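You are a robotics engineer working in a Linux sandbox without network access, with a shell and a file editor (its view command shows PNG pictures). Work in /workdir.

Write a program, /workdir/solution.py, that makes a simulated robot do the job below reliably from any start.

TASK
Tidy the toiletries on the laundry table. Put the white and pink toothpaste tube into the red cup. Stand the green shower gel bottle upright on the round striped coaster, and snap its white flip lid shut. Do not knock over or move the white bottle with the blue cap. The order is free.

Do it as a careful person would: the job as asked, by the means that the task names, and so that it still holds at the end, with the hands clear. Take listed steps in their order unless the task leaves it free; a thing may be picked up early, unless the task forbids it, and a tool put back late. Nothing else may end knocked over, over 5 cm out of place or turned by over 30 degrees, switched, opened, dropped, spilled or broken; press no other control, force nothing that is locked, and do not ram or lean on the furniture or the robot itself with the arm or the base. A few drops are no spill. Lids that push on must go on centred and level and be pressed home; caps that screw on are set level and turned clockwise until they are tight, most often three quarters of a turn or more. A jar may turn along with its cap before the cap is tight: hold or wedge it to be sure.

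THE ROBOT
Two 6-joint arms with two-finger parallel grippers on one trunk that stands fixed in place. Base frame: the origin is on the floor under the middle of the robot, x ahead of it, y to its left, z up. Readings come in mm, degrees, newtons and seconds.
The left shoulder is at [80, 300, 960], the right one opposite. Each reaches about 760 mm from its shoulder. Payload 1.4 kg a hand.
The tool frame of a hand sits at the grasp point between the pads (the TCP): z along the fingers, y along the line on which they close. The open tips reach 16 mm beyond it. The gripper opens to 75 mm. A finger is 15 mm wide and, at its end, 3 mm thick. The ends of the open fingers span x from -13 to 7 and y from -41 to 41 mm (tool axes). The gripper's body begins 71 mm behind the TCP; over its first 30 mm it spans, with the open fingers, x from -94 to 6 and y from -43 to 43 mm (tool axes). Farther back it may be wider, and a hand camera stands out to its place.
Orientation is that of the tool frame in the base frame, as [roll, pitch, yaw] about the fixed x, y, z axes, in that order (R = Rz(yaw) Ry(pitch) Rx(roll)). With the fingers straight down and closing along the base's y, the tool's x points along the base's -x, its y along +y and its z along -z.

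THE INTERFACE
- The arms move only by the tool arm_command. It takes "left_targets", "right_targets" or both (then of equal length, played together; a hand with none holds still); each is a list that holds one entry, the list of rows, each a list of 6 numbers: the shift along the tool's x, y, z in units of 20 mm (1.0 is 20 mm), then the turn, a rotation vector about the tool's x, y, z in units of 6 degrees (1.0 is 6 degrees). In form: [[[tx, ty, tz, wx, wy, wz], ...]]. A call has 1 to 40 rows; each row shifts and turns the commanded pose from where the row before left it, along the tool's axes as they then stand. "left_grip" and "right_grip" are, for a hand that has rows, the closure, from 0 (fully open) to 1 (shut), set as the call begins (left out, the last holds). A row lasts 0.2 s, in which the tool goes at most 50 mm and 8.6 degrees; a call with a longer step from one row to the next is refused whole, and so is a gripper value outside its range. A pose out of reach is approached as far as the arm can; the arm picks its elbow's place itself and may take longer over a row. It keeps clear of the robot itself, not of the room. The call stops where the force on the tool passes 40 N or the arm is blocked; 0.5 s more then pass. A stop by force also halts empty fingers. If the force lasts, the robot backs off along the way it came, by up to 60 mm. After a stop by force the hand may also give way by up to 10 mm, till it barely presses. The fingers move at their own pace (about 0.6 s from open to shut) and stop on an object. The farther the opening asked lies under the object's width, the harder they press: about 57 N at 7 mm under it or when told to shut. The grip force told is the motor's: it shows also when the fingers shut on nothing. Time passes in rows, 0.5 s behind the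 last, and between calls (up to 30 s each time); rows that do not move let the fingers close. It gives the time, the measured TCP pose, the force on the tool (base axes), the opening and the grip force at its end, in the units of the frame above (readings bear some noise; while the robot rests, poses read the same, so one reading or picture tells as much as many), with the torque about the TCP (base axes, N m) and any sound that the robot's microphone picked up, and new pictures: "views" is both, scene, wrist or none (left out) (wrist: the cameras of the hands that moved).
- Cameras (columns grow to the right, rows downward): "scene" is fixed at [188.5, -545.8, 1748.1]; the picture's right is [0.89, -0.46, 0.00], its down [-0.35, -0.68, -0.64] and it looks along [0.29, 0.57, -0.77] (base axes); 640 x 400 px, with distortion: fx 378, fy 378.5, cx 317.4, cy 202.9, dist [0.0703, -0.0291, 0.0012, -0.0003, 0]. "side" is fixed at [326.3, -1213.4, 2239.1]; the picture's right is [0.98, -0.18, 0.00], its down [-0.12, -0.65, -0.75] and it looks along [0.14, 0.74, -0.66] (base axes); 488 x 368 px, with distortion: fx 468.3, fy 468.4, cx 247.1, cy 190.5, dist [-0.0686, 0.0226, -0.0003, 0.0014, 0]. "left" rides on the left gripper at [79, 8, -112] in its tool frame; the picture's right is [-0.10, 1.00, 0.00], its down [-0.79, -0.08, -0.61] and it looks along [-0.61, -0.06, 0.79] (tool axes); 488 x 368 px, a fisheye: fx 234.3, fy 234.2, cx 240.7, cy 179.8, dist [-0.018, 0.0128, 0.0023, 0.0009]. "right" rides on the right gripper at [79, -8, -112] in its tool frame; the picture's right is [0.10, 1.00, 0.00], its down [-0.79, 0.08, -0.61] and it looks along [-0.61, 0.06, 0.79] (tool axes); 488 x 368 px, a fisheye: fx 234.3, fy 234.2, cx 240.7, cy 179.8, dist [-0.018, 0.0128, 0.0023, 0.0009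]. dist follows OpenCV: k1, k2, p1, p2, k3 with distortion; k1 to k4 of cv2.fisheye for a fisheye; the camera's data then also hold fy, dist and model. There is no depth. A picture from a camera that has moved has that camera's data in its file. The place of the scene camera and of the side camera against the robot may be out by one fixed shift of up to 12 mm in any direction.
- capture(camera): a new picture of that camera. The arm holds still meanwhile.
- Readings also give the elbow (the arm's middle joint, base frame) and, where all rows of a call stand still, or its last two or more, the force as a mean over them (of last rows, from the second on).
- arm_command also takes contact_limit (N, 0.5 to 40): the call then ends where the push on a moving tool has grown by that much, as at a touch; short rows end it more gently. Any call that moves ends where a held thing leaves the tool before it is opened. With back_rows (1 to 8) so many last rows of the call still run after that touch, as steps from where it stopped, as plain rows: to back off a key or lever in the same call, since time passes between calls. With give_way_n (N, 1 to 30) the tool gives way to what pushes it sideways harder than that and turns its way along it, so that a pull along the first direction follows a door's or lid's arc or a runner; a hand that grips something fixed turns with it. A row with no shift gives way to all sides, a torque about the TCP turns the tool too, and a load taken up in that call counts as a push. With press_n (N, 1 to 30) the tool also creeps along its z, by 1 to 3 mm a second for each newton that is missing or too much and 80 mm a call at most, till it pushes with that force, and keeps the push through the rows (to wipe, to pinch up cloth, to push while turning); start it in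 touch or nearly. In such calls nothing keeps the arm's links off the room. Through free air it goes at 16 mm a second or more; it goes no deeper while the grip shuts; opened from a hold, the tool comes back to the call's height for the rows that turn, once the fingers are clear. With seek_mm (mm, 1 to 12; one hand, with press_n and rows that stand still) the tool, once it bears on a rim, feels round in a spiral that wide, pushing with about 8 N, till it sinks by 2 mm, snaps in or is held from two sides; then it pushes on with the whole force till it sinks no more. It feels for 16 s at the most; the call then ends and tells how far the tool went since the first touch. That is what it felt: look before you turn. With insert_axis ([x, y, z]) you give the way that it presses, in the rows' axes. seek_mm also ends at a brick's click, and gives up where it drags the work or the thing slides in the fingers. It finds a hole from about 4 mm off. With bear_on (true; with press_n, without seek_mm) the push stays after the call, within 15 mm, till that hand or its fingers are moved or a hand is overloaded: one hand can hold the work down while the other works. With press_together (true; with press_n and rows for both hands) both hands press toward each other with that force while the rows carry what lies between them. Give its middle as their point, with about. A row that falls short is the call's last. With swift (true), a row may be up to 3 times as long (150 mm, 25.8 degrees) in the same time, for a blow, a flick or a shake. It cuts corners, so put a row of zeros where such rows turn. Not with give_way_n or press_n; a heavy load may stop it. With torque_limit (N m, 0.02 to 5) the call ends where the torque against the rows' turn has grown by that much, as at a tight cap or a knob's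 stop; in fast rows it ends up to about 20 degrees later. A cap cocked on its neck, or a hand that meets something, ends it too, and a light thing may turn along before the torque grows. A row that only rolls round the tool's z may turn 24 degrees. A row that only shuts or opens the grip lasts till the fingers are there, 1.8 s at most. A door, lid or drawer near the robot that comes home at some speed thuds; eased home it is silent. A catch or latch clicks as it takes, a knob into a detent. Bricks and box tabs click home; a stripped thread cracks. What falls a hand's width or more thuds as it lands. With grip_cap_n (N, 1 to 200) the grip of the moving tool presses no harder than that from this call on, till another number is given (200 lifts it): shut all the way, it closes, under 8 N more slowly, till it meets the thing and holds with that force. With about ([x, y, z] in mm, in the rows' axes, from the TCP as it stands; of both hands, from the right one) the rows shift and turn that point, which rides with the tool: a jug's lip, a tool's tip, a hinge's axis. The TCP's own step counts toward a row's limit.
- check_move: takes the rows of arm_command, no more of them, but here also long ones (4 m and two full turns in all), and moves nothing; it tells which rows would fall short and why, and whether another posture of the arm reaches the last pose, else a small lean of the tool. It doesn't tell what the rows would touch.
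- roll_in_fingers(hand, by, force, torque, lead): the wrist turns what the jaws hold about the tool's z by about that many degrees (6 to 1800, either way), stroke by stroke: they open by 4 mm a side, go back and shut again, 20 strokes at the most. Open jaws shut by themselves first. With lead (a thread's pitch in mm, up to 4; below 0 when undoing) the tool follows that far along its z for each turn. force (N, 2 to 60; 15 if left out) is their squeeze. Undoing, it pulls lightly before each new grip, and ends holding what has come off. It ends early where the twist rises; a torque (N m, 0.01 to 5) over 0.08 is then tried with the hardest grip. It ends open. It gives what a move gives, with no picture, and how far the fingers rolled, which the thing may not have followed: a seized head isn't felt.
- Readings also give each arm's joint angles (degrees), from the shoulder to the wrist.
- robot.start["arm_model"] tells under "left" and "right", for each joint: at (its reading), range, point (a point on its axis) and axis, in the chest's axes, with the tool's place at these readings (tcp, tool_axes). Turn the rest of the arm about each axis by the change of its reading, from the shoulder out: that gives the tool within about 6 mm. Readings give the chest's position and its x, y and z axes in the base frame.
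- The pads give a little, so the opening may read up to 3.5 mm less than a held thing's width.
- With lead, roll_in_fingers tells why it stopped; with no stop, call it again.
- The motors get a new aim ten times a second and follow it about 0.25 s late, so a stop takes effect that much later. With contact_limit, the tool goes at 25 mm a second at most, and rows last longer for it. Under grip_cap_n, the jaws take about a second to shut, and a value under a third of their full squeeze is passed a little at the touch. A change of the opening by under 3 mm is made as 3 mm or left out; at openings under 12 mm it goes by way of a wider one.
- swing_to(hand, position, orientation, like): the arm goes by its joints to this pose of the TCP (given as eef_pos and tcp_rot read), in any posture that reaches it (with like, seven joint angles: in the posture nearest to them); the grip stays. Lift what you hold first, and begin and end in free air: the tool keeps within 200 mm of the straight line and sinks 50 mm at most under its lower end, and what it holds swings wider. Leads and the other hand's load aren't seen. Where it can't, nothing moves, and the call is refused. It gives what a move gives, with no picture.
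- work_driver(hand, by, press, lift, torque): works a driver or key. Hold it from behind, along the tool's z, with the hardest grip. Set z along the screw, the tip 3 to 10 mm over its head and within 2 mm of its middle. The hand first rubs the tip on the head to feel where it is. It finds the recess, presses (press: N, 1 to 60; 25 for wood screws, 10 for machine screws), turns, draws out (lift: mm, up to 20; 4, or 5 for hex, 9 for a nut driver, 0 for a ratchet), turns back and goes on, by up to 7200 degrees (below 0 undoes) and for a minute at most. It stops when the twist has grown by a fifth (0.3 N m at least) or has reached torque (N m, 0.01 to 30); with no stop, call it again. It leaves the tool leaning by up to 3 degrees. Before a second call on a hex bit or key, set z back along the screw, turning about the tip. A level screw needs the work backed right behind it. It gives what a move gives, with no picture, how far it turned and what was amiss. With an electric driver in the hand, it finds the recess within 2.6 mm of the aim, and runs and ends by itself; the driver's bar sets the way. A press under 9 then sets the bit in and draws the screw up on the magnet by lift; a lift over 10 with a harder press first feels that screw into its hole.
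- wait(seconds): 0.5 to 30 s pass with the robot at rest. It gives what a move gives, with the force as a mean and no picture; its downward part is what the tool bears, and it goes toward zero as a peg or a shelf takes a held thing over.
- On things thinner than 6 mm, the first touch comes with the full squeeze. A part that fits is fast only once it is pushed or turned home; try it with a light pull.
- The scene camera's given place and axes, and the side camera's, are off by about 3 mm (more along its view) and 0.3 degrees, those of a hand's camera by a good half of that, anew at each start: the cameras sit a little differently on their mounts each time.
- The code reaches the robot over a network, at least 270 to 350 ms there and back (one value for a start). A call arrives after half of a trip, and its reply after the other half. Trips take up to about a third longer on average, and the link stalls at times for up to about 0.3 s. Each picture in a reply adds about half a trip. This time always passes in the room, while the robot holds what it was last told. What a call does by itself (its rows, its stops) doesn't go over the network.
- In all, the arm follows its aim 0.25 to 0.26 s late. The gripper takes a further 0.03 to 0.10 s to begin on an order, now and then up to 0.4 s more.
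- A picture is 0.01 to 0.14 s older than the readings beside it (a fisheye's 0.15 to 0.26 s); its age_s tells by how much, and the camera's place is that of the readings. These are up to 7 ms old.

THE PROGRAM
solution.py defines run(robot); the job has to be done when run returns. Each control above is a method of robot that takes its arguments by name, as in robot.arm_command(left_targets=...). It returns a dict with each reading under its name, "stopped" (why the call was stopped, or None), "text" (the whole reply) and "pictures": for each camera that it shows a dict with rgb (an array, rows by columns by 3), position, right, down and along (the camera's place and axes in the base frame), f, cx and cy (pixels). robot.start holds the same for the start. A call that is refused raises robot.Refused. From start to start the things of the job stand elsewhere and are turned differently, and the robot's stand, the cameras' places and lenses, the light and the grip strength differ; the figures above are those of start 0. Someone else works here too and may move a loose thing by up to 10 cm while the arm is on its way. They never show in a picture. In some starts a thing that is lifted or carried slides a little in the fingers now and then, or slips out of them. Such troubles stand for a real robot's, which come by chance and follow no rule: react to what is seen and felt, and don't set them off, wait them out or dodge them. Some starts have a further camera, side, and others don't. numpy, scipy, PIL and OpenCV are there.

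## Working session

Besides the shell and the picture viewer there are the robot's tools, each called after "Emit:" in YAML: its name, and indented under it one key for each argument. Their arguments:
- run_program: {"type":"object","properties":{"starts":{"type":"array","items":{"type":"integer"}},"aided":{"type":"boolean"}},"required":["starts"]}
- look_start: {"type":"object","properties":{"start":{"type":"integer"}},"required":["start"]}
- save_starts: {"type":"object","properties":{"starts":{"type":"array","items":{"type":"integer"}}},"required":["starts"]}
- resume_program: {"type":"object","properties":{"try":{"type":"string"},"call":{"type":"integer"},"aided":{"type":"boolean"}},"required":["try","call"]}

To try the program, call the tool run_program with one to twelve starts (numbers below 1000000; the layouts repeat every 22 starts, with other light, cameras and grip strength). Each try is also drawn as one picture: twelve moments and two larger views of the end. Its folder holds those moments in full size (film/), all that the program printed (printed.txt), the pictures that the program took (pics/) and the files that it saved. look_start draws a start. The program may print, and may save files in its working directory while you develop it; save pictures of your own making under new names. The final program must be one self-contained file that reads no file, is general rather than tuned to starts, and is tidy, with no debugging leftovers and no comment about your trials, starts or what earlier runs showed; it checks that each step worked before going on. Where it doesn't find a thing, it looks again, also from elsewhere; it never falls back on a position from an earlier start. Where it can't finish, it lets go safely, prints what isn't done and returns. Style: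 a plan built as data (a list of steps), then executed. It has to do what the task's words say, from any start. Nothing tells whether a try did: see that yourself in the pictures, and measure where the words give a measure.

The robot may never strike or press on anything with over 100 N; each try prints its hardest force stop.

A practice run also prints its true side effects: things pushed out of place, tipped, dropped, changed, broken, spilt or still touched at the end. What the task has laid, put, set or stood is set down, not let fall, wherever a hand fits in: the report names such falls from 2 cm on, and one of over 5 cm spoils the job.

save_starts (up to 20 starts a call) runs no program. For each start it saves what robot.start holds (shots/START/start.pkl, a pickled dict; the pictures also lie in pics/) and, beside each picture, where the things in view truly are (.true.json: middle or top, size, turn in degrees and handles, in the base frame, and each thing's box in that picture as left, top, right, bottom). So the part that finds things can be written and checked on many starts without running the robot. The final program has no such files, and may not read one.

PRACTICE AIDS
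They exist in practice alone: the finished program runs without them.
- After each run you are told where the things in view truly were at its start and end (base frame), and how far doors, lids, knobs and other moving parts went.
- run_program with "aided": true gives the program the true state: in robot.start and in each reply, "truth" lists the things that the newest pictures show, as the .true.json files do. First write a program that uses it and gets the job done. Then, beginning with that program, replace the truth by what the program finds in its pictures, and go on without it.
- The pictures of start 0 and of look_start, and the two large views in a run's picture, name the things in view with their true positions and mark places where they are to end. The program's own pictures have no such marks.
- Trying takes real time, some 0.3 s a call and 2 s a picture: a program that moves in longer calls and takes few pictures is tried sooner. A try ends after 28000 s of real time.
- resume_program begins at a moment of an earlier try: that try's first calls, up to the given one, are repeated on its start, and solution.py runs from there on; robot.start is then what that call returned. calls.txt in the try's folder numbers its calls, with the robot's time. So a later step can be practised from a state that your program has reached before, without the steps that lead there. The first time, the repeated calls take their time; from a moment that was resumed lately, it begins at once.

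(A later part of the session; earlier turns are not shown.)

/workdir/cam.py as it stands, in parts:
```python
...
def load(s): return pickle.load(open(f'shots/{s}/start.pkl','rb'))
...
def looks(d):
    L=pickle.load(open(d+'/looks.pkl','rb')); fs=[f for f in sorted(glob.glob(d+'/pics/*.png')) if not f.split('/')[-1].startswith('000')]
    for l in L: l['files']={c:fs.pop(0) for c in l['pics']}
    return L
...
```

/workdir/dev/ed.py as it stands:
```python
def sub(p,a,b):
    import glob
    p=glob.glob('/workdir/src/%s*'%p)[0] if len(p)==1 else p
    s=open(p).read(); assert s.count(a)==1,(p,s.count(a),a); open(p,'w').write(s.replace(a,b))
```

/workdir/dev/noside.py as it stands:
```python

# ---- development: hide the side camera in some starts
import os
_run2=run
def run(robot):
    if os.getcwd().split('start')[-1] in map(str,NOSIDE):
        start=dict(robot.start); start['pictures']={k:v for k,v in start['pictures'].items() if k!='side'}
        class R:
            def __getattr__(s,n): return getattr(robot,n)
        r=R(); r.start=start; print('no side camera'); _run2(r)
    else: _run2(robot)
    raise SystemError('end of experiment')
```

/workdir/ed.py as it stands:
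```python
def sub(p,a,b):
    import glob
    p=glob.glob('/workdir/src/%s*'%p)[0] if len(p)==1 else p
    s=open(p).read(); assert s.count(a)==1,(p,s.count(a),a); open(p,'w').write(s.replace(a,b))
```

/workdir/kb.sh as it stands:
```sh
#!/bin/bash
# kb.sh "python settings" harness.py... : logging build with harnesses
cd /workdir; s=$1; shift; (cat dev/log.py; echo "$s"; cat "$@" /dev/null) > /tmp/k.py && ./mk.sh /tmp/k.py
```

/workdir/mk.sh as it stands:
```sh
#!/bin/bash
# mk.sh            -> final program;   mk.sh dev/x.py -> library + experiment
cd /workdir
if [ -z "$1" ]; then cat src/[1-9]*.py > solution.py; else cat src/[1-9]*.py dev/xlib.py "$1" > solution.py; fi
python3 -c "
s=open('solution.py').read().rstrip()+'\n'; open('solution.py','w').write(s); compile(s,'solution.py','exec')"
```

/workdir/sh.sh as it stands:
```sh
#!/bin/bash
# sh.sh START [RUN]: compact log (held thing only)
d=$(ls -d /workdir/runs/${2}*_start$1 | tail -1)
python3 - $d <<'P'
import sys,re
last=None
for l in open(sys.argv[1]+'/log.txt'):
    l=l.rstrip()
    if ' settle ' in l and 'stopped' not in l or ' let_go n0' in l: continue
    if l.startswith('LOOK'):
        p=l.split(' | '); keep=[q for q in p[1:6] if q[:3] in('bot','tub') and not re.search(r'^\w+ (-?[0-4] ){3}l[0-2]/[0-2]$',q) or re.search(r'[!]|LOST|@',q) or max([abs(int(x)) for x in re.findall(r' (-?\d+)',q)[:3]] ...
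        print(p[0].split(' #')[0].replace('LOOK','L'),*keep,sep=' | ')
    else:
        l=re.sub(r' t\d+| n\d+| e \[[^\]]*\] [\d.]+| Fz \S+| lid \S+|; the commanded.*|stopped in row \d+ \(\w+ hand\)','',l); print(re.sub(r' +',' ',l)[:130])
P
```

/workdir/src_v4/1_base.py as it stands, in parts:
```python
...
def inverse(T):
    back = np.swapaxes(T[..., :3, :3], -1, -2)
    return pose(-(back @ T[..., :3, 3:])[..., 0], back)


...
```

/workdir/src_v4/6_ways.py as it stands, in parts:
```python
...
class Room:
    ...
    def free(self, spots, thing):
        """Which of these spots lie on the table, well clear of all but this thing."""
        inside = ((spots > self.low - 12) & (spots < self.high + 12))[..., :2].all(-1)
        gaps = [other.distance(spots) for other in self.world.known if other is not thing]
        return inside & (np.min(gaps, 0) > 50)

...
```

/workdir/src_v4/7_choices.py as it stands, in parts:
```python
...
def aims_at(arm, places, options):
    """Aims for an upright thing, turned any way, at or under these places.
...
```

```bash
cd /workdir && ./sh.sh 52 030 | sed -n '18,60p'
```

```text
 l#38 press_lid [ 556 307 1096] lift 0 op 0.0 43.3
 l#39 press_lid [ 555 306 1116] lift 0 op 0.0 43.6
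L6
 l#43 travel [ 504 277 1077] lift 0 op 75.1 0.1
L7
 l#50 grasp [ 530 300 1064] lift 0 op 75.1 0.0
 l#51 grasp [ 546 314 1054] lift 0 op 75.1 0.1
 l#55 take_up [ 548 314 1080] lift 3 op 38.3 41.5 B[538, 308, 990] y88 tilt 1
L8
 l#60 travel [ 543 315 1082] lift 3 op 38.3 41.3 B[534, 310, 993] y91 tilt 1
L9
 l#65 travel [ 584 296 1123] lift 0 op 0.0 45.3 B[556, 299, 988] y82 tilt 0 : the held thing left the tool
 l#67 recover [ 584 296 1123] lift 0 op 0.0 45.8
L10
 l#71 travel [ 261 299 1132] lift 0 op 0.0 45.1
L11
 l#76 travel [ 400 293 1104] lift 0 op 74.5 0.0
L12
 l#80 travel [ 504 286 1080] lift 0 op 74.5 0.0
L13
 l#87 grasp [ 542 295 1063] lift 0 op 74.5 0.0
 l#88 grasp [ 563 303 1054] lift 0 op 74.5 0.2
 l#92 take_up [ 565 304 1072] lift 3 op 36.4 40.4 B[557, 300, 1003] y81 tilt 2
L14
 l#97 travel [ 673 260 1091] lift 3 op 36.4 40.1 B[663, 258, 1024] y76 tilt 1
L15
 l#103 set_down [ 676 260 1064] lift 3 op 36.4 39.6 B[664, 256, 997] y76 tilt 1
 l#105 set_down [ 676 260 1062] lift 0 op 36.4 40.2 B[664, 255, 996] y75 tilt 0
 l#108 let_go [ 621 244 1090] lift 0 op 75.1 0.0
L16
 l#112 travel [ 571 73 1047] lift 0 op 75.1 0.0
L17
 l#116 travel [ 613 -20 1035] lift 0 op 75.1 0.1
L18
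 l#121 grasp [ 654 -20 1032] lift 0 op 75.1 0.1
 l#123 grasp [ 679 -18 1029] lift 0 op 75.1 0.1
 l#126 take_up [ 680 -18 1044] lift 1 op 14.9 15.3 T[679, -22, 1002] y179 tilt 1
L19
 l#131 travel [ 655 -1 1092] lift 1 op 14.0 10.4 T[654, -3, 1045] y172 tilt 1
L20
 l#136 travel [ 684 80 1146] lift 1 op 14.0 10.1 T[683, 79, 1100] y171 tilt 0
L21
 l#141 travel [ 681 78 1155] lift 1 op 14.0 10.2 T[681, 79, 1111] y171 tilt 0
```

```bash
cd /workdir && export OPENBLAS_NUM_THREADS=1 && python3 - <<'E'
import sys,pickle; sys.path[:0]=['/workdir','/workdir/dev']
from t2 import *
L=pickle.load(open('runs/030_start52/looks.pkl','rb'))
print('first',{n:t['pose'][:2,3].round() for n,t in L[1]['before']['things'].items() if t['pose'] is not None})
for i in (8,9,10):
    b=L[i]['before']; a=b['arms']['left']; print(i,b['things']['bottle']['pose'][:3,3].round(), a['held'], a['grip'] is not None and inverse(a['grip'])[:3,3].round())
E
```

```text
first {'cup': array([687.,  77.]), 'cleaner': array([921., 178.]), 'bottle': array([547., 309.]), 'coaster': array([670., 257.]), 'tube': array([685., -20.])}
8 [543. 310. 900.] bottle [  5.  -6. 156.]
9 [537. 309. 903.] bottle [  5.  -8. 177.]
10 [586. 293. 900.] None [  5.  -8. 177.]
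```

```bash
cd /workdir && export OPENBLAS_NUM_THREADS=1 && python3 - <<'E'
from ed import sub
sub('2','''        self.lid = None ''','''        self.taken_from = None                  # its place when it was last gripped
        self.lid = None ''')
sub('7','''    return aims_at(arm, spot, [(0, 0, 0, rise, 0 if room.free(spot, thing) else np.inf)])
''','''    free = room.free(spot, thing) or np.linalg.norm(spot - thing.taken_from) < 20
    return aims_at(arm, spot, [(0, 0, 0, rise, 0 if free else np.inf)])
''')
sub('8','''        arm.held, arm.grip = thing, inverse(arm.pose) @ thing.pose

    def needs''','''        arm.held, arm.grip, thing.taken_from = thing, inverse(arm.pose) @ thing.pose, thing.place

    def needs''')
E
./kb.sh "NOSIDE=(68,77,81)" dev/noside.py; sed -i "s/    raise SystemError('end of experiment')/    raise SystemExit/" dev/noside.py
```

```text
(no output)
```

Emit:
run_program:
  starts: [67,68,71,73,76,77,79,80,81,82,84,85]
  aided: true

```text
start 67: the program crashed; ended at 185 s after 120 calls; force stops 0; side effects: none; picture: runs/031_start67/film.png
truly, at the start (base frame, mm): toothpaste tube middle [674.0, -72.0, 982.0], turned 103.0 degrees; glazed cup middle [613.0, 58.0, 945.0], turned -27.0 degrees; shower gel bottle middle [473.0, 77.0, 988.0], turned 48.0 degrees; beaded coaster middle [554.0, 329.0, 904.0], turned 37.0 degrees; shower gel bottle flip lid middle [461.0, 88.0, 1097.0], turned to 70.0 degrees (shut 0.0, open 150.0); cream cleaner middle [813.0, 218.0, 1003.0], turned -25.0 degrees; laundry table right drawer middle [566.0, -423.0, 798.0], slid to 0.0 (shut 0.0, open 270.0); laundry table left drawer middle [566.0, 82.0, 798.0], slid to 0.0 (shut 0.0, open 270.0)
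truly, at the end (base frame, mm): toothpaste tube middle [608.0, 59.0, 987.0], turned 52.0 degrees; glazed cup middle [613.0, 58.0, 945.0], turned -27.0 degrees; shower gel bottle middle [550.0, 330.0, 996.0], turned 134.0 degrees; beaded coaster middle [554.0, 329.0, 904.0], turned 37.0 degrees; shower gel bottle flip lid middle [551.0, 330.0, 1088.0], turned to -0.0 degrees (shut 0.0, open 150.0); cream cleaner middle [813.0, 218.0, 1003.0], turned -25.0 degrees; fuse box main breaker middle [364.0, 400.0, 1381.0], turned to 28.0 degrees (shut -28.0, open 28.0); fuse box lights breaker middle [390.0, 405.0, 1379.0], turned to 28.0 degrees (shut -28.0, open 28.0); fuse box sockets breaker middle [408.0, 405.0, 1379.0], turned to 28.0 degrees (shut -28.0, open 28.0); fuse box cover middle [480.0, 384.0, 1357.0], turned to -0.0 degrees (shut 0.0, open 100.0); fuse box oven breaker middle [570.0, 405.0, 1379.0], turned to 28.0 degrees (shut -28.0, open 28.0); spray bottle trigger middle [500.0, -653.0, 1125.0], turned to -0.0 degrees (shut 0.0, open 20.0)
truly, parts that move: shower gel bottle flip lid turns from 0 (shut) to 150 (open) degrees: 70 at the start, -0 to 70 on the way, -0 at the end; laundry table right drawer slides from 0 (shut) to 270 (open) mm: 0 at the start, 0 to 0 on the way, 0 at the end; laundry table left drawer slides from 0 (shut) to 270 (open) mm: 0 at the start, 0 to 0 on the way, 0 at the end; fuse box main breaker turns from -28 (shut) to 28 (open) degrees: 28 at the start, 28 to 28 on the way, 28 at the end; fuse box lights breaker turns from -28 (shut) to 28 (open) degrees: 28 at the start, 28 to 28 on the way, 28 at the end; fuse box sockets breaker turns from -28 (shut) to 28 (open) degrees: 28 at the start, 28 to 28 on the way, 28 at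 the end; fuse box cover turns from 0 (shut) to 100 (open) degrees: -0 at the start, -0 to -0 on the way, -0 at the end; fuse box oven breaker turns from -28 (shut) to 28 (open) degrees: 28 at the start, 28 to 28 on the way, 28 at the end
All done.
Traceback (most recent call last):
  File "solution.py", line 1685, in run
    raise SystemError('end of experiment')
SystemError: end of experiment

start 68: the program crashed; ended at 193 s after 115 calls; force stops 0; side effects: none; picture: runs/031_start68/film.png
truly, at the start (base frame, mm): toothpaste tube middle [633.0, -240.0, 982.0], turned -165.0 degrees; glazed cup middle [763.0, -66.0, 945.0], turned 141.0 degrees; shower gel bottle middle [580.0, 11.0, 988.0], turned 86.0 degrees; beaded coaster middle [738.0, 135.0, 904.0], turned -172.0 degrees; shower gel bottle flip lid middle [564.0, 12.0, 1097.0], turned to 70.0 degrees (shut 0.0, open 150.0); cream cleaner middle [900.0, 59.0, 1003.0], turned -122.0 degrees; laundry table right drawer middle [566.0, -373.0, 798.0], slid to 0.0 (shut 0.0, open 270.0); laundry table left drawer middle [566.0, 132.0, 798.0], slid to 0.0 (shut 0.0, open 270.0); spray bottle middle [500.0, -640.0, 1035.0], turned -90.0 degrees; spray bottle trigger middle [500.0, -603.0, 1125.0], turned to -0.0 degrees (shut 0.0, open 20.0)
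truly, at the end (base frame, mm): toothpaste tube middle [770.0, -63.0, 987.0], turned -172.0 degrees; glazed cup middle [763.0, -66.0, 945.0], turned 141.0 degrees; shower gel bottle middle [732.0, 138.0, 996.0], turned 107.0 degrees; beaded coaster middle [738.0, 135.0, 904.0], turned -172.0 degrees; shower gel bottle flip lid middle [732.0, 138.0, 1088.0], turned to -0.0 degrees (shut 0.0, open 150.0); cream cleaner middle [900.0, 59.0, 1003.0], turned -122.0 degrees; fuse box main breaker middle [364.0, 450.0, 1381.0], turned to 28.0 degrees (shut -28.0, open 28.0); fuse box lights breaker middle [390.0, 455.0, 1379.0], turned to 28.0 degrees (shut -28.0, open 28.0); fuse box sockets breaker middle [408.0, 455.0, 1379.0], turned to 28.0 degrees (shut -28.0, open 28.0); fuse box cover middle [480.0, 434.0, 1357.0], turned to -0.0 degrees (shut 0.0, open 100.0); spray bottle trigger middle [500.0, -603.0, 1125.0], turned to -0.0 degrees (shut 0.0, open 20.0); fuse box oven breaker middle [570.0, 455.0, 1379.0], turned to 28.0 degrees (shut -28.0, open 28.0); spray bottle middle [500.0, -640.0, 1035.0], turned -90.0 degrees
truly, parts that move: shower gel bottle flip lid turns from 0 (shut) to 150 (open) degrees: 70 at the start, -0 to 70 on the way, -0 at the end; laundry table right drawer slides from 0 (shut) to 270 (open) mm: 0 at the start, 0 to 0 on the way, 0 at the end; laundry table left drawer slides from 0 (shut) to 270 (open) mm: 0 at the start, 0 to 0 on the way, 0 at the end; spray bottle trigger turns from 0 (shut) to 20 (open) degrees: -0 at the start, -0 to -0 on the way, -0 at the end; fuse box main breaker turns from -28 (shut) to 28 (open) degrees: 28 at the start, 28 to 28 on the way, 28 at the end; fuse box cover turns from 0 (shut) to 100 (open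) degrees: -0 at the start, -0 to -0 on the way, -0 at the end; fuse box lights breaker turns from -28 (shut) to 28 (open) degrees: 28 at the start, 28 to 28 on the way, 28 at the end; fuse box sockets breaker turns from -28 (shut) to 28 (open) degrees: 28 at the start, 28 to 28 on the way, 28 at the end
no side camera
All done.
Traceback (most recent call last):
  File "solution.py", line 1685, in run
    raise SystemError('end of experiment')
SystemError: end of experiment

start 71: the program crashed; ended at 203 s after 132 calls; force stops 0; side effects: none; picture: runs/031_start71/film.png
truly, at the start (base frame, mm): toothpaste tube middle [567.0, -211.0, 982.0], turned 150.0 degrees; glazed cup middle [754.0, -11.0, 945.0], turned -155.0 degrees; shower gel bottle middle [543.0, 108.0, 988.0], turned 171.0 degrees; beaded coaster middle [727.0, 202.0, 904.0], turned 15.0 degrees; shower gel bottle flip lid middle [540.0, 92.0, 1097.0], turned to 70.0 degrees (shut 0.0, open 150.0); cream cleaner middle [933.0, -5.0, 1003.0], turned -20.0 degrees; laundry table right drawer middle [666.0, -373.0, 798.0], slid to 0.0 (shut 0.0, open 270.0); laundry table left drawer middle [666.0, 132.0, 798.0], slid to 0.0 (shut 0.0, open 270.0); spray bottle middle [600.0, -640.0, 1035.0], turned -90.0 degrees; spray bottle trigger middle [600.0, -603.0, 1125.0], turned to -0.0 degrees (shut 0.0, open 20.0)
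truly, at the end (base frame, mm): toothpaste tube middle [762.0, -7.0, 987.0], turned -167.0 degrees; glazed cup middle [754.0, -11.0, 945.0], turned -155.0 degrees; shower gel bottle middle [728.0, 203.0, 996.0], turned 132.0 degrees; beaded coaster middle [727.0, 202.0, 904.0], turned 15.0 degrees; shower gel bottle flip lid middle [728.0, 203.0, 1088.0], turned to -0.0 degrees (shut 0.0, open 150.0); cream cleaner middle [933.0, -5.0, 1003.0], turned -20.0 degrees; fuse box main breaker middle [464.0, 450.0, 1381.0], turned to 28.0 degrees (shut -28.0, open 28.0); fuse box lights breaker middle [490.0, 455.0, 1379.0], turned to 28.0 degrees (shut -28.0, open 28.0); fuse box sockets breaker middle [508.0, 455.0, 1379.0], turned to 28.0 degrees (shut -28.0, open 28.0); fuse box cover middle [580.0, 434.0, 1357.0], turned to -0.0 degrees (shut 0.0, open 100.0)
truly, parts that move: shower gel bottle flip lid turns from 0 (shut) to 150 (open) degrees: 70 at the start, -0 to 70 on the way, -0 at the end; laundry table right drawer slides from 0 (shut) to 270 (open) mm: 0 at the start, 0 to 0 on the way, 0 at the end; laundry table left drawer slides from 0 (shut) to 270 (open) mm: 0 at the start, 0 to 0 on the way, 0 at the end; spray bottle trigger turns from 0 (shut) to 20 (open) degrees: -0 at the start, -0 to -0 on the way, -0 at the end; fuse box main breaker turns from -28 (shut) to 28 (open) degrees: 28 at the start, 28 to 28 on the way, 28 at the end; fuse box lights breaker turns from -28 (shut) to 28 (open) degrees: 28 at the start, 28 to 28 on the way, 28 at the end; fuse box sockets breaker turns from -28 (shut) to 28 (open) degrees: 28 at the start, 28 to 28 on the way, 28 at the end; fuse box cover turns from 0 (shut) to 100 (open) degrees: -0 at the start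, -0 to -0 on the way, -0 at the end
All done.
Traceback (most recent call last):
  File "solution.py", line 1685, in run
    raise SystemError('end of experiment')
SystemError: end of experiment

start 73: the program crashed; ended at 293 s after 187 calls; force stops 0; side effects: none; picture: runs/031_start73/film.png
truly, at the start (base frame, mm): toothpaste tube middle [480.0, -182.0, 982.0], turned 28.0 degrees; glazed cup middle [761.0, -111.0, 945.0], turned -70.0 degrees; shower gel bottle middle [493.0, -31.0, 988.0], turned -16.0 degrees; beaded coaster middle [572.0, 203.0, 904.0], turned -177.0 degrees; shower gel bottle flip lid middle [497.0, -15.0, 1097.0], turned to 70.0 degrees (shut 0.0, open 150.0); cream cleaner middle [777.0, 51.0, 1003.0], turned 32.0 degrees; laundry table right drawer middle [566.0, -423.0, 798.0], slid to 0.0 (shut 0.0, open 270.0); laundry table left drawer middle [566.0, 82.0, 798.0], slid to 0.0 (shut 0.0, open 270.0)
truly, at the end (base frame, mm): toothpaste tube middle [767.0, -110.0, 987.0], turned -5.0 degrees; glazed cup middle [761.0, -111.0, 945.0], turned -70.0 degrees; shower gel bottle middle [568.0, 203.0, 996.0], turned 60.0 degrees; beaded coaster middle [572.0, 203.0, 904.0], turned -177.0 degrees; shower gel bottle flip lid middle [569.0, 203.0, 1088.0], turned to -0.0 degrees (shut 0.0, open 150.0); cream cleaner middle [777.0, 51.0, 1003.0], turned 32.0 degrees; fuse box main breaker middle [364.0, 400.0, 1381.0], turned to 28.0 degrees (shut -28.0, open 28.0); fuse box lights breaker middle [390.0, 405.0, 1379.0], turned to 28.0 degrees (shut -28.0, open 28.0); fuse box sockets breaker middle [408.0, 405.0, 1379.0], turned to 28.0 degrees (shut -28.0, open 28.0); fuse box cover middle [480.0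, 384.0, 1357.0], turned to -0.0 degrees (shut 0.0, open 100.0); fuse box oven breaker middle [570.0, 405.0, 1379.0], turned to 28.0 degrees (shut -28.0, open 28.0); spray bottle trigger middle [500.0, -653.0, 1125.0], turned to -0.0 degrees (shut 0.0, open 20.0)
truly, parts that move: shower gel bottle flip lid turns from 0 (shut) to 150 (open) degrees: 70 at the start, -0 to 70 on the way, -0 at the end; laundry table right drawer slides from 0 (shut) to 270 (open) mm: 0 at the start, 0 to 0 on the way, 0 at the end; laundry table left drawer slides from 0 (shut) to 270 (open) mm: 0 at the start, 0 to 0 on the way, 0 at the end; fuse box main breaker turns from -28 (shut) to 28 (open) degrees: 28 at the start, 28 to 28 on the way, 28 at the end; fuse box cover turns from 0 (shut) to 100 (open) degrees: -0 at the start, -0 to -0 on the way, -0 at the end; spray bottle trigger turns from 0 (shut) to 20 (open) degrees: -0 at the start, -0 to -0 on the way, -0 at the end; fuse box lights breaker turns from -28 (shut) to 28 (open) degrees: 28 at the start, 28 to 28 on the way, 28 at the end; fuse box sockets breaker turns from -28 (shut) to 28 (open) degrees: 28 at the start, 28 to 28 on the way, 28 at the end
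stand the gel bottle on the coaster: the bottle has slipped out of the fingers
All done.
Traceback (most recent call last):
  File "solution.py", line 1685, in run
    raise SystemError('end of experiment')
SystemError: end of experiment

start 76: the program crashed; ended at 191 s after 125 calls; force stops 0; side effects: none; picture: runs/031_start76/film.png
truly, at the start (base frame, mm): toothpaste tube middle [623.0, -370.0, 982.0], turned -175.0 degrees; glazed cup middle [801.0, -210.0, 945.0], turned -140.0 degrees; shower gel bottle middle [534.0, -62.0, 988.0], turned 146.0 degrees; beaded coaster middle [684.0, 69.0, 904.0], turned 56.0 degrees; shower gel bottle flip lid middle [525.0, -76.0, 1097.0], turned to 70.0 degrees (shut 0.0, open 150.0); cream cleaner middle [880.0, 23.0, 1003.0], turned -25.0 degrees; laundry table right drawer middle [566.0, -323.0, 798.0], slid to 0.0 (shut 0.0, open 270.0); laundry table left drawer middle [566.0, 182.0, 798.0], slid to 0.0 (shut 0.0, open 270.0); spray bottle middle [500.0, -590.0, 1035.0], turned -90.0 degrees; spray bottle trigger middle [500.0, -553.0, 1125.0], turned to -0.0 degrees (shut 0.0, open 20.0)
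truly, at the end (base frame, mm): toothpaste tube middle [808.0, -210.0, 987.0], turned -149.0 degrees; glazed cup middle [801.0, -210.0, 945.0], turned -140.0 degrees; shower gel bottle middle [683.0, 69.0, 996.0], turned 110.0 degrees; beaded coaster middle [684.0, 69.0, 904.0], turned 56.0 degrees; shower gel bottle flip lid middle [684.0, 69.0, 1088.0], turned to -0.0 degrees (shut 0.0, open 150.0); cream cleaner middle [880.0, 23.0, 1003.0], turned -25.0 degrees; fuse box main breaker middle [364.0, 500.0, 1381.0], turned to 28.0 degrees (shut -28.0, open 28.0); spray bottle trigger middle [500.0, -553.0, 1125.0], turned to -0.0 degrees (shut 0.0, open 20.0); fuse box sockets breaker middle [408.0, 505.0, 1379.0], turned to 28.0 degrees (shut -28.0, open 28.0); fuse box cover middle [480.0, 484.0, 1357.0], turned to -0.0 degrees (shut 0.0, open 100.0); spray bottle middle [500.0, -590.0, 1035.0], turned -90.0 degrees
truly, parts that move: shower gel bottle flip lid turns from 0 (shut) to 150 (open) degrees: 70 at the start, -0 to 70 on the way, -0 at the end; laundry table right drawer slides from 0 (shut) to 270 (open) mm: 0 at the start, 0 to 0 on the way, 0 at the end; laundry table left drawer slides from 0 (shut) to 270 (open) mm: 0 at the start, 0 to 0 on the way, 0 at the end; spray bottle trigger turns from 0 (shut) to 20 (open) degrees: -0 at the start, -0 to -0 on the way, -0 at the end; fuse box cover turns from 0 (shut) to 100 (open) degrees: -0 at the start, -0 to -0 on the way, -0 at the end; fuse box sockets breaker turns from -28 (shut) to 28 (open) degrees: 28 at the start, 28 to 28 on the way, 28 at the end; fuse box main breaker turns from -28 (shut) to 28 (open) degrees: 28 at the start, 28 to 28 on the way, 28 at the end; fuse box lights breaker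 turns from -28 (shut) to 28 (open) degrees: 28 at the start, 28 to 28 on the way, 28 at the end
All done.
Traceback (most recent call last):
  File "solution.py", line 1685, in run
    raise SystemError('end of experiment')
SystemError: end of experiment

start 77: the program crashed; ended at 175 s after 107 calls; force stops 0; side effects: none; picture: runs/031_start77/film.png
truly, at the start (base frame, mm): toothpaste tube middle [594.0, -167.0, 982.0], turned -43.0 degrees; glazed cup middle [738.0, 66.0, 945.0], turned 40.0 degrees; shower gel bottle middle [487.0, 227.0, 988.0], turned 12.0 degrees; beaded coaster middle [658.0, 323.0, 904.0], turned 146.0 degrees; shower gel bottle flip lid middle [484.0, 243.0, 1097.0], turned to 70.0 degrees (shut 0.0, open 150.0); cream cleaner middle [839.0, 228.0, 1003.0], turned -138.0 degrees; laundry table right drawer middle [566.0, -423.0, 798.0], slid to 0.0 (shut 0.0, open 270.0); laundry table left drawer middle [566.0, 82.0, 798.0], slid to 0.0 (shut 0.0, open 270.0)
truly, at the end (base frame, mm): toothpaste tube middle [747.0, 66.0, 987.0], turned -48.0 degrees; glazed cup middle [738.0, 66.0, 945.0], turned 40.0 degrees; shower gel bottle middle [655.0, 324.0, 996.0], turned 3.0 degrees; beaded coaster middle [658.0, 323.0, 904.0], turned 146.0 degrees; shower gel bottle flip lid middle [655.0, 324.0, 1088.0], turned to -0.0 degrees (shut 0.0, open 150.0); cream cleaner middle [839.0, 228.0, 1003.0], turned -138.0 degrees; fuse box main breaker middle [364.0, 400.0, 1381.0], turned to 28.0 degrees (shut -28.0, open 28.0); fuse box lights breaker middle [390.0, 405.0, 1379.0], turned to 28.0 degrees (shut -28.0, open 28.0); fuse box sockets breaker middle [408.0, 405.0, 1379.0], turned to 28.0 degrees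 (shut -28.0, open 28.0); fuse box cover middle [480.0, 384.0, 1357.0], turned to -0.0 degrees (shut 0.0, open 100.0); fuse box oven breaker middle [570.0, 405.0, 1379.0], turned to 28.0 degrees (shut -28.0, open 28.0); spray bottle trigger middle [500.0, -653.0, 1125.0], turned to -0.0 degrees (shut 0.0, open 20.0)
truly, parts that move: shower gel bottle flip lid turns from 0 (shut) to 150 (open) degrees: 70 at the start, -0 to 70 on the way, -0 at the end; laundry table right drawer slides from 0 (shut) to 270 (open) mm: 0 at the start, 0 to 0 on the way, 0 at the end; laundry table left drawer slides from 0 (shut) to 270 (open) mm: 0 at the start, 0 to 0 on the way, 0 at the end; fuse box main breaker turns from -28 (shut) to 28 (open) degrees: 28 at the start, 28 to 28 on the way, 28 at the end; fuse box cover turns from 0 (shut) to 100 (open) degrees: -0 at the start, -0 to -0 on the way, -0 at the end; fuse box lights breaker turns from -28 (shut) to 28 (open) degrees: 28 at the start, 28 to 28 on the way, 28 at the end; fuse box sockets breaker turns from -28 (shut) to 28 (open) degrees: 28 at the start, 28 to 28 on the way, 28 at the end; fuse box oven breaker turns from -28 (shut) to 28 (open) degrees: 28 at the start, 28 to 28 on the way, 28 at the end
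no side camera
All done.
Traceback (most recent call last):
  File "solution.py", line 1685, in run
    raise SystemError('end of experiment')
SystemError: end of experiment

start 79: the program crashed; ended at 309 s after 202 calls; force stops 0; side effects: none; picture: runs/031_start79/film.png
truly, at the start (base frame, mm): toothpaste tube middle [559.0, -416.0, 982.0], turned -40.0 degrees; glazed cup middle [624.0, -183.0, 945.0], turned 52.0 degrees; shower gel bottle middle [477.0, 76.0, 988.0], turned -133.0 degrees; beaded coaster middle [550.0, 204.0, 904.0], turned 12.0 degrees; shower gel bottle flip lid middle [489.0, 65.0, 1097.0], turned to 70.0 degrees (shut 0.0, open 150.0); cream cleaner middle [849.0, -21.0, 1003.0], turned 64.0 degrees; laundry table right drawer middle [516.0, -323.0, 798.0], slid to 0.0 (shut 0.0, open 270.0); laundry table left drawer middle [516.0, 182.0, 798.0], slid to 0.0 (shut 0.0, open 270.0); spray bottle middle [450.0, -590.0, 1035.0], turned -90.0 degrees; spray bottle trigger middle [450.0, -553.0, 1125.0], turned to -0.0 degrees (shut 0.0, open 20.0)
truly, at the end (base frame, mm): toothpaste tube middle [631.0, -184.0, 987.0], turned 2.0 degrees; glazed cup middle [624.0, -183.0, 945.0], turned 52.0 degrees; shower gel bottle middle [549.0, 205.0, 996.0], turned -115.0 degrees; beaded coaster middle [550.0, 204.0, 904.0], turned 12.0 degrees; shower gel bottle flip lid middle [549.0, 205.0, 1088.0], turned to -0.0 degrees (shut 0.0, open 150.0); cream cleaner middle [849.0, -21.0, 1003.0], turned 64.0 degrees; spray bottle trigger middle [450.0, -553.0, 1125.0], turned to -0.0 degrees (shut 0.0, open 20.0); fuse box main breaker middle [314.0, 500.0, 1381.0], turned to 28.0 degrees (shut -28.0, open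 28.0); fuse box lights breaker middle [340.0, 505.0, 1379.0], turned to 28.0 degrees (shut -28.0, open 28.0); fuse box sockets breaker middle [358.0, 505.0, 1379.0], turned to 28.0 degrees (shut -28.0, open 28.0); fuse box cover middle [430.0, 484.0, 1357.0], turned to -0.0 degrees (shut 0.0, open 100.0); spray bottle middle [450.0, -590.0, 1035.0], turned -90.0 degrees; fuse box oven breaker middle [520.0, 505.0, 1379.0], turned to 28.0 degrees (shut -28.0, open 28.0); laundry table right drawer middle [516.0, -323.0, 798.0], slid to 0.0 (shut 0.0, open 270.0); laundry table left drawer middle [516.0, 182.0, 798.0], slid to 0.0 (shut 0.0, open 270.0)
truly, parts that move: shower gel bottle flip lid turns from 0 (shut) to 150 (open) degrees: 70 at the start, -0 to 70 on the way, -0 at the end; laundry table right drawer slides from 0 (shut) to 270 (open) mm: 0 at the start, 0 to 0 on the way, 0 at the end; laundry table left drawer slides from 0 (shut) to 270 (open) mm: 0 at the start, 0 to 0 on the way, 0 at the end; spray bottle trigger turns from 0 (shut) to 20 (open) degrees: -0 at the start, -0 to -0 on the way, -0 at the end; fuse box cover turns from 0 (shut) to 100 (open) degrees: -0 at the start, -0 to -0 on the way, -0 at the end; fuse box oven breaker turns from -28 (shut) to 28 (open) degrees: 28 at the start, 28 to 28 on the way, 28 at the end; fuse box main breaker turns from -28 (shut) to 28 (open) degrees: 28 at the start, 28 to 28 on the way, 28 at the end; fuse box lights breaker turns from -28 (shut) to 28 (open) degrees: 28 at the start, 28 to 28 on the way, 28 at the end
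stand the gel bottle on the coaster: the bottle has slipped out of the fingers
while carrying the tube: the right arm stopped: stopped in row 6 (right hand): the held thing left the tool; the commanded pose is now the measured one
put the toothpaste tube into the cup: the tube has slipped out of the fingers
All done.
Traceback (most recent call last):
  File "solution.py", line 1685, in run
    raise SystemError('end of experiment')
SystemError: end of experiment

start 80: the program crashed; ended at 248 s after 153 calls; force stops 0; side effects: none; picture: runs/031_start80/film.png
truly, at the start (base frame, mm): toothpaste tube middle [539.0, 21.0, 982.0], turned -83.0 degrees; glazed cup middle [691.0, 123.0, 945.0], turned 79.0 degrees; shower gel bottle middle [565.0, 302.0, 988.0], turned 113.0 degrees; beaded coaster middle [690.0, 330.0, 904.0], turned 88.0 degrees; shower gel bottle flip lid middle [550.0, 296.0, 1097.0], turned to 70.0 degrees (shut 0.0, open 150.0); cream cleaner middle [854.0, 178.0, 1003.0], turned -177.0 degrees; laundry table right drawer middle [566.0, -373.0, 798.0], slid to 0.0 (shut 0.0, open 270.0); laundry table left drawer middle [566.0, 132.0, 798.0], slid to 0.0 (shut 0.0, open 270.0); spray bottle middle [500.0, -640.0, 1035.0], turned -90.0 degrees
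truly, at the end (base frame, mm): toothpaste tube middle [693.0, 123.0, 987.0], turned -16.0 degrees; glazed cup middle [691.0, 123.0, 945.0], turned 79.0 degrees; shower gel bottle middle [689.0, 330.0, 996.0], turned 93.0 degrees; beaded coaster middle [690.0, 330.0, 904.0], turned 88.0 degrees; shower gel bottle flip lid middle [689.0, 330.0, 1088.0], turned to -0.0 degrees (shut 0.0, open 150.0); cream cleaner middle [854.0, 178.0, 1003.0], turned -177.0 degrees; fuse box main breaker middle [364.0, 450.0, 1381.0], turned to 28.0 degrees (shut -28.0, open 28.0); fuse box lights breaker middle [390.0, 455.0, 1379.0], turned to 28.0 degrees (shut -28.0, open 28.0); fuse box sockets breaker middle [408.0, 455.0, 1379.0], turned to 28.0 degrees (shut -28.0, open 28.0); fuse box cover middle [480.0, 434.0, 1357.0], turned to -0.0 degrees (shut 0.0, open 100.0); spray bottle trigger middle [500.0, -603.0, 1125.0], turned to -0.0 degrees (shut 0.0, open 20.0); fuse box oven breaker middle [570.0, 455.0, 1379.0], turned to 28.0 degrees (shut -28.0, open 28.0); spray bottle middle [500.0, -640.0, 1035.0], turned -90.0 degrees
truly, parts that move: shower gel bottle flip lid turns from 0 (shut) to 150 (open) degrees: 70 at the start, -0 to 70 on the way, -0 at the end; laundry table right drawer slides from 0 (shut) to 270 (open) mm: 0 at the start, 0 to 0 on the way, 0 at the end; laundry table left drawer slides from 0 (shut) to 270 (open) mm: 0 at the start, 0 to 0 on the way, 0 at the end; fuse box main breaker turns from -28 (shut) to 28 (open) degrees: 28 at the start, 28 to 28 on the way, 28 at the end; fuse box cover turns from 0 (shut) to 100 (open) degrees: -0 at the start, -0 to -0 on the way, -0 at the end; fuse box lights breaker turns from -28 (shut) to 28 (open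) degrees: 28 at the start, 28 to 28 on the way, 28 at the end; fuse box sockets breaker turns from -28 (shut) to 28 (open) degrees: 28 at the start, 28 to 28 on the way, 28 at the end; spray bottle trigger turns from 0 (shut) to 20 (open) degrees: -0 at the start, -0 to -0 on the way, -0 at the end
while carrying the tube: the left arm stopped: stopped in row 7 (left hand): the held thing left the tool; the commanded pose is now the measured one
put the toothpaste tube into the cup: the tube has slipped out of the fingers
All done.
Traceback (most recent call last):
  File "solution.py", line 1685, in run
    raise SystemError('end of experiment')
SystemError: end of experiment

start 81: the program crashed; ended at 174 s after 109 calls; force stops 0; side effects: none; picture: runs/031_start81/film.png
truly, at the start (base frame, mm): toothpaste tube middle [431.0, -101.0, 982.0], turned -81.0 degrees; glazed cup middle [720.0, -67.0, 945.0], turned -28.0 degrees; shower gel bottle middle [512.0, 34.0, 988.0], turned -79.0 degrees; beaded coaster middle [598.0, 328.0, 904.0], turned -13.0 degrees; shower gel bottle flip lid middle [528.0, 37.0, 1097.0], turned to 70.0 degrees (shut 0.0, open 150.0); cream cleaner middle [856.0, 179.0, 1003.0], turned 68.0 degrees; spray bottle middle [400.0, -540.0, 1035.0], turned -90.0 degrees; spray bottle trigger middle [400.0, -503.0, 1125.0], turned to -0.0 degrees (shut 0.0, open 20.0); laundry table left drawer middle [466.0, 232.0, 798.0], slid to 0.0 (shut 0.0, open 270.0); laundry table right drawer middle [466.0, -273.0, 798.0], slid to 0.0 (shut 0.0, open 270.0); fuse box cover middle [380.0, 534.0, 1357.0], turned to -0.0 degrees (shut 0.0, open 100.0); fuse box main breaker middle [264.0, 550.0, 1381.0], turned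 to 28.0 degrees (shut -28.0, open 28.0)
truly, at the end (base frame, mm): toothpaste tube middle [717.0, -60.0, 987.0], turned -28.0 degrees; glazed cup middle [719.0, -67.0, 945.0], turned -32.0 degrees; shower gel bottle middle [596.0, 328.0, 996.0], turned -15.0 degrees; beaded coaster middle [598.0, 328.0, 904.0], turned -13.0 degrees; shower gel bottle flip lid middle [596.0, 328.0, 1088.0], turned to -0.0 degrees (shut 0.0, open 150.0); cream cleaner middle [856.0, 179.0, 1003.0], turned 68.0 degrees; spray bottle trigger middle [400.0, -503.0, 1125.0], turned to -0.0 degrees (shut 0.0, open 20.0); spray bottle middle [400.0, -540.0, 1035.0], turned -90.0 degrees; fuse box cover middle [380.0, 534.0, 1357.0], turned to -0.0 degrees (shut 0.0, open 100.0); fuse box main breaker middle [264.0, 550.0, 1381.0], turned to 28.0 degrees (shut -28.0, open 28.0); laundry table right drawer middle [466.0, -273.0, 798.0], slid to 0.0 (shut 0.0, open 270.0); laundry table left drawer middle [466.0, 232.0, 798.0], slid to 0.0 (shut 0.0, open 270.0); fuse box oven breaker middle [470.0, 555.0, 1379.0], turned to 28.0 degrees (shut -28.0, open 28.0)
truly, parts that move: shower gel bottle flip lid turns from 0 (shut) to 150 (open) degrees: 70 at the start, -0 to 70 on the way, -0 at the end; spray bottle trigger turns from 0 (shut) to 20 (open) degrees: -0 at the start, -0 to -0 on the way, -0 at the end; laundry table left drawer slides from 0 (shut) to 270 (open) mm: 0 at the start, 0 to 0 on the way, 0 at the end; laundry table right drawer slides from 0 (shut) to 270 (open) mm: 0 at the start, 0 to 0 on the way, 0 at the end; fuse box cover turns from 0 (shut) to 100 (open) degrees: -0 at the start, -0 to -0 on the way, -0 at the end; fuse box main breaker turns from -28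 (shut) to 28 (open) degrees: 28 at the start, 28 to 28 on the way, 28 at the end; cream cleaner flip lid turns from 0 (shut) to 150 (open) degrees: -0 at the start, -0 to -0 on the way, -0 at the end; fuse box oven breaker turns from -28 (shut) to 28 (open) degrees: 28 at the start, 28 to 28 on the way, 28 at the end
no side camera
All done.
Traceback (most recent call last):
  File "solution.py", line 1685, in run
    raise SystemError('end of experiment')
SystemError: end of experiment

start 82: the program crashed; ended at 478 s after 205 calls; force stops 4, the hardest at 48 N; side effects: none; picture: runs/031_start82/film.png
truly, at the start (base frame, mm): toothpaste tube middle [642.0, -237.0, 982.0], turned -131.0 degrees; glazed cup middle [728.0, -61.0, 945.0], turned 85.0 degrees; shower gel bottle middle [465.0, 38.0, 988.0], turned -53.0 degrees; beaded coaster middle [598.0, 185.0, 904.0], turned 26.0 degrees; shower gel bottle flip lid middle [478.0, 48.0, 1097.0], turned to 70.0 degrees (shut 0.0, open 150.0); cream cleaner middle [852.0, -32.0, 1003.0], turned -36.0 degrees; laundry table right drawer middle [566.0, -473.0, 798.0], slid to 0.0 (shut 0.0, open 270.0); laundry table left drawer middle [566.0, 32.0, 798.0], slid to 0.0 (shut 0.0, open 270.0)
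truly, at the end (base frame, mm): toothpaste tube middle [734.0, -58.0, 987.0], turned -160.0 degrees; glazed cup middle [728.0, -61.0, 945.0], turned 85.0 degrees; shower gel bottle middle [598.0, 185.0, 996.0], turned 39.0 degrees; beaded coaster middle [598.0, 185.0, 904.0], turned 26.0 degrees; shower gel bottle flip lid middle [598.0, 185.0, 1088.0], turned to -0.0 degrees (shut 0.0, open 150.0); cream cleaner middle [852.0, -32.0, 1003.0], turned -36.0 degrees; fuse box main breaker middle [364.0, 350.0, 1381.0], turned to 28.0 degrees (shut -28.0, open 28.0); fuse box lights breaker middle [390.0, 355.0, 1379.0], turned to 28.0 degrees (shut -28.0, open 28.0); fuse box sockets breaker middle [408.0, 355.0, 1379.0], turned to 28.0 degrees (shut -28.0, open 28.0); fuse box cover middle [480.0, 334.0, 1357.0], turned to -0.0 degrees (shut 0.0, open 100.0); fuse box oven breaker middle [570.0, 355.0, 1379.0], turned to 28.0 degrees (shut -28.0, open 28.0)
truly, parts that move: shower gel bottle flip lid turns from 0 (shut) to 150 (open) degrees: 70 at the start, -0 to 70 on the way, -0 at the end; laundry table right drawer slides from 0 (shut) to 270 (open) mm: 0 at the start, 0 to 0 on the way, 0 at the end; laundry table left drawer slides from 0 (shut) to 270 (open) mm: 0 at the start, 0 to 0 on the way, 0 at the end; fuse box cover turns from 0 (shut) to 100 (open) degrees: -0 at the start, -0 to -0 on the way, -0 at the end; fuse box main breaker turns from -28 (shut) to 28 (open) degrees: 28 at the start, 28 to 28 on the way, 28 at the end; fuse box lights breaker turns from -28 (shut) to 28 (open) degrees: 28 at the start, 28 to 28 on the way, 28 at the end; fuse box sockets breaker turns from -28 (shut) to 28 (open) degrees: 28 at the start, 28 to 28 on the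 way, 28 at the end; fuse box oven breaker turns from -28 (shut) to 28 (open) degrees: 28 at the start, 28 to 28 on the way, 28 at the end
Not done: find the things; put the toothpaste tube into the cup
Traceback (most recent call last):
  File "solution.py", line 1685, in run
    raise SystemError('end of experiment')
SystemError: end of experiment

start 84: the program crashed; ended at 256 s after 163 calls; force stops 0; side effects: none; picture: runs/031_start84/film.png
truly, at the start (base frame, mm): toothpaste tube middle [689.0, -314.0, 982.0], turned 22.0 degrees; glazed cup middle [726.0, -153.0, 945.0], turned 100.0 degrees; shower gel bottle middle [516.0, 41.0, 988.0], turned -11.0 degrees; beaded coaster middle [726.0, 73.0, 904.0], turned -39.0 degrees; shower gel bottle flip lid middle [519.0, 57.0, 1097.0], turned to 70.0 degrees (shut 0.0, open 150.0); cream cleaner middle [867.0, -102.0, 1003.0], turned -62.0 degrees; laundry table right drawer middle [566.0, -423.0, 798.0], slid to 0.0 (shut 0.0, open 270.0); laundry table left drawer middle [566.0, 82.0, 798.0], slid to 0.0 (shut 0.0, open 270.0)
truly, at the end (base frame, mm): toothpaste tube middle [731.0, -153.0, 987.0], turned -6.0 degrees; glazed cup middle [726.0, -153.0, 945.0], turned 100.0 degrees; shower gel bottle middle [728.0, 76.0, 996.0], turned 24.0 degrees; beaded coaster middle [726.0, 73.0, 904.0], turned -39.0 degrees; shower gel bottle flip lid middle [728.0, 75.0, 1088.0], turned to -0.0 degrees (shut 0.0, open 150.0); cream cleaner middle [867.0, -102.0, 1003.0], turned -62.0 degrees; fuse box main breaker middle [364.0, 400.0, 1381.0], turned to 28.0 degrees (shut -28.0, open 28.0); fuse box lights breaker middle [390.0, 405.0, 1379.0], turned to 28.0 degrees (shut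 -28.0, open 28.0); fuse box sockets breaker middle [408.0, 405.0, 1379.0], turned to 28.0 degrees (shut -28.0, open 28.0); fuse box cover middle [480.0, 384.0, 1357.0], turned to -0.0 degrees (shut 0.0, open 100.0); fuse box oven breaker middle [570.0, 405.0, 1379.0], turned to 28.0 degrees (shut -28.0, open 28.0); spray bottle trigger middle [500.0, -653.0, 1125.0], turned to -0.0 degrees (shut 0.0, open 20.0)
truly, parts that move: shower gel bottle flip lid turns from 0 (shut) to 150 (open) degrees: 70 at the start, -0 to 70 on the way, -0 at the end; laundry table right drawer slides from 0 (shut) to 270 (open) mm: 0 at the start, 0 to 0 on the way, 0 at the end; laundry table left drawer slides from 0 (shut) to 270 (open) mm: 0 at the start, 0 to 0 on the way, 0 at the end; fuse box cover turns from 0 (shut) to 100 (open) degrees: -0 at the start, -0 to -0 on the way, -0 at the end; fuse box main breaker turns from -28 (shut) to 28 (open) degrees: 28 at the start, 28 to 28 on the way, 28 at the end; fuse box lights breaker turns from -28 (shut) to 28 (open) degrees: 28 at the start, 28 to 28 on the way, 28 at the end; fuse box sockets breaker turns from -28 (shut) to 28 (open) degrees: 28 at the start, 28 to 28 on the way, 28 at the end; fuse box oven breaker turns from -28 (shut) to 28 (open) degrees: 28 at the start, 28 to 28 on the way, 28 at the end
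All done.
Traceback (most recent call last):
  File "solution.py", line 1685, in run
    raise SystemError('end of experiment')
SystemError: end of experiment

start 85: the program crashed; ended at 191 s after 126 calls; force stops 0; side effects: none; picture: runs/031_start85/film.png
truly, at the start (base frame, mm): toothpaste tube middle [561.0, -277.0, 982.0], turned 36.0 degrees; glazed cup middle [778.0, -106.0, 945.0], turned 6.0 degrees; shower gel bottle middle [512.0, 50.0, 988.0], turned 125.0 degrees; beaded coaster middle [690.0, 243.0, 904.0], turned -144.0 degrees; shower gel bottle flip lid middle [499.0, 41.0, 1097.0], turned to 70.0 degrees (shut 0.0, open 150.0); cream cleaner middle [876.0, 127.0, 1003.0], turned 101.0 degrees; laundry table right drawer middle [566.0, -273.0, 798.0], slid to 0.0 (shut 0.0, open 270.0); laundry table left drawer middle [566.0, 232.0, 798.0], slid to 0.0 (shut 0.0, open 270.0); spray bottle middle [500.0, -540.0, 1035.0], turned -90.0 degrees; spray bottle trigger middle [500.0, -503.0, 1125.0], turned to -0.0 degrees (shut 0.0, open 20.0)
truly, at the end (base frame, mm): toothpaste tube middle [785.0, -102.0, 987.0], turned 3.0 degrees; glazed cup middle [778.0, -106.0, 945.0], turned 6.0 degrees; shower gel bottle middle [689.0, 245.0, 996.0], turned 105.0 degrees; beaded coaster middle [690.0, 243.0, 904.0], turned -144.0 degrees; shower gel bottle flip lid middle [689.0, 245.0, 1088.0], turned to -0.0 degrees (shut 0.0, open 150.0); cream cleaner middle [876.0, 127.0, 1003.0], turned 101.0 degrees; spray bottle trigger middle [500.0, -503.0, 1125.0], turned to -0.0 degrees (shut 0.0, open 20.0); fuse box main breaker middle [364.0, 550.0, 1381.0], turned to 28.0 degrees (shut -28.0, open 28.0); spray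 bottle middle [500.0, -540.0, 1035.0], turned -90.0 degrees; fuse box cover middle [480.0, 534.0, 1357.0], turned to -0.0 degrees (shut 0.0, open 100.0)
truly, parts that move: shower gel bottle flip lid turns from 0 (shut) to 150 (open) degrees: 70 at the start, -0 to 70 on the way, -0 at the end; laundry table right drawer slides from 0 (shut) to 270 (open) mm: 0 at the start, 0 to 0 on the way, 0 at the end; laundry table left drawer slides from 0 (shut) to 270 (open) mm: 0 at the start, 0 to 0 on the way, 0 at the end; spray bottle trigger turns from 0 (shut) to 20 (open) degrees: -0 at the start, -0 to -0 on the way, -0 at the end; fuse box cover turns from 0 (shut) to 100 (open) degrees: -0 at the start, -0 to -0 on the way, -0 at the end; fuse box main breaker turns from -28 (shut) to 28 (open) degrees: 28 at the start, 28 to 28 on the way, 28 at the end; cream cleaner flip lid turns from 0 (shut) to 150 (open) degrees: -0 at the start, -0 to -0 on the way, -0 at the end; fuse box oven breaker turns from -28 (shut) to 28 (open) degrees: 28 at the start, 28 to 28 on the way, 28 at the end
All done.
Traceback (most recent call last):
  File "solution.py", line 1685, in run
    raise SystemError('end of experiment')
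SystemError: end of experiment
```

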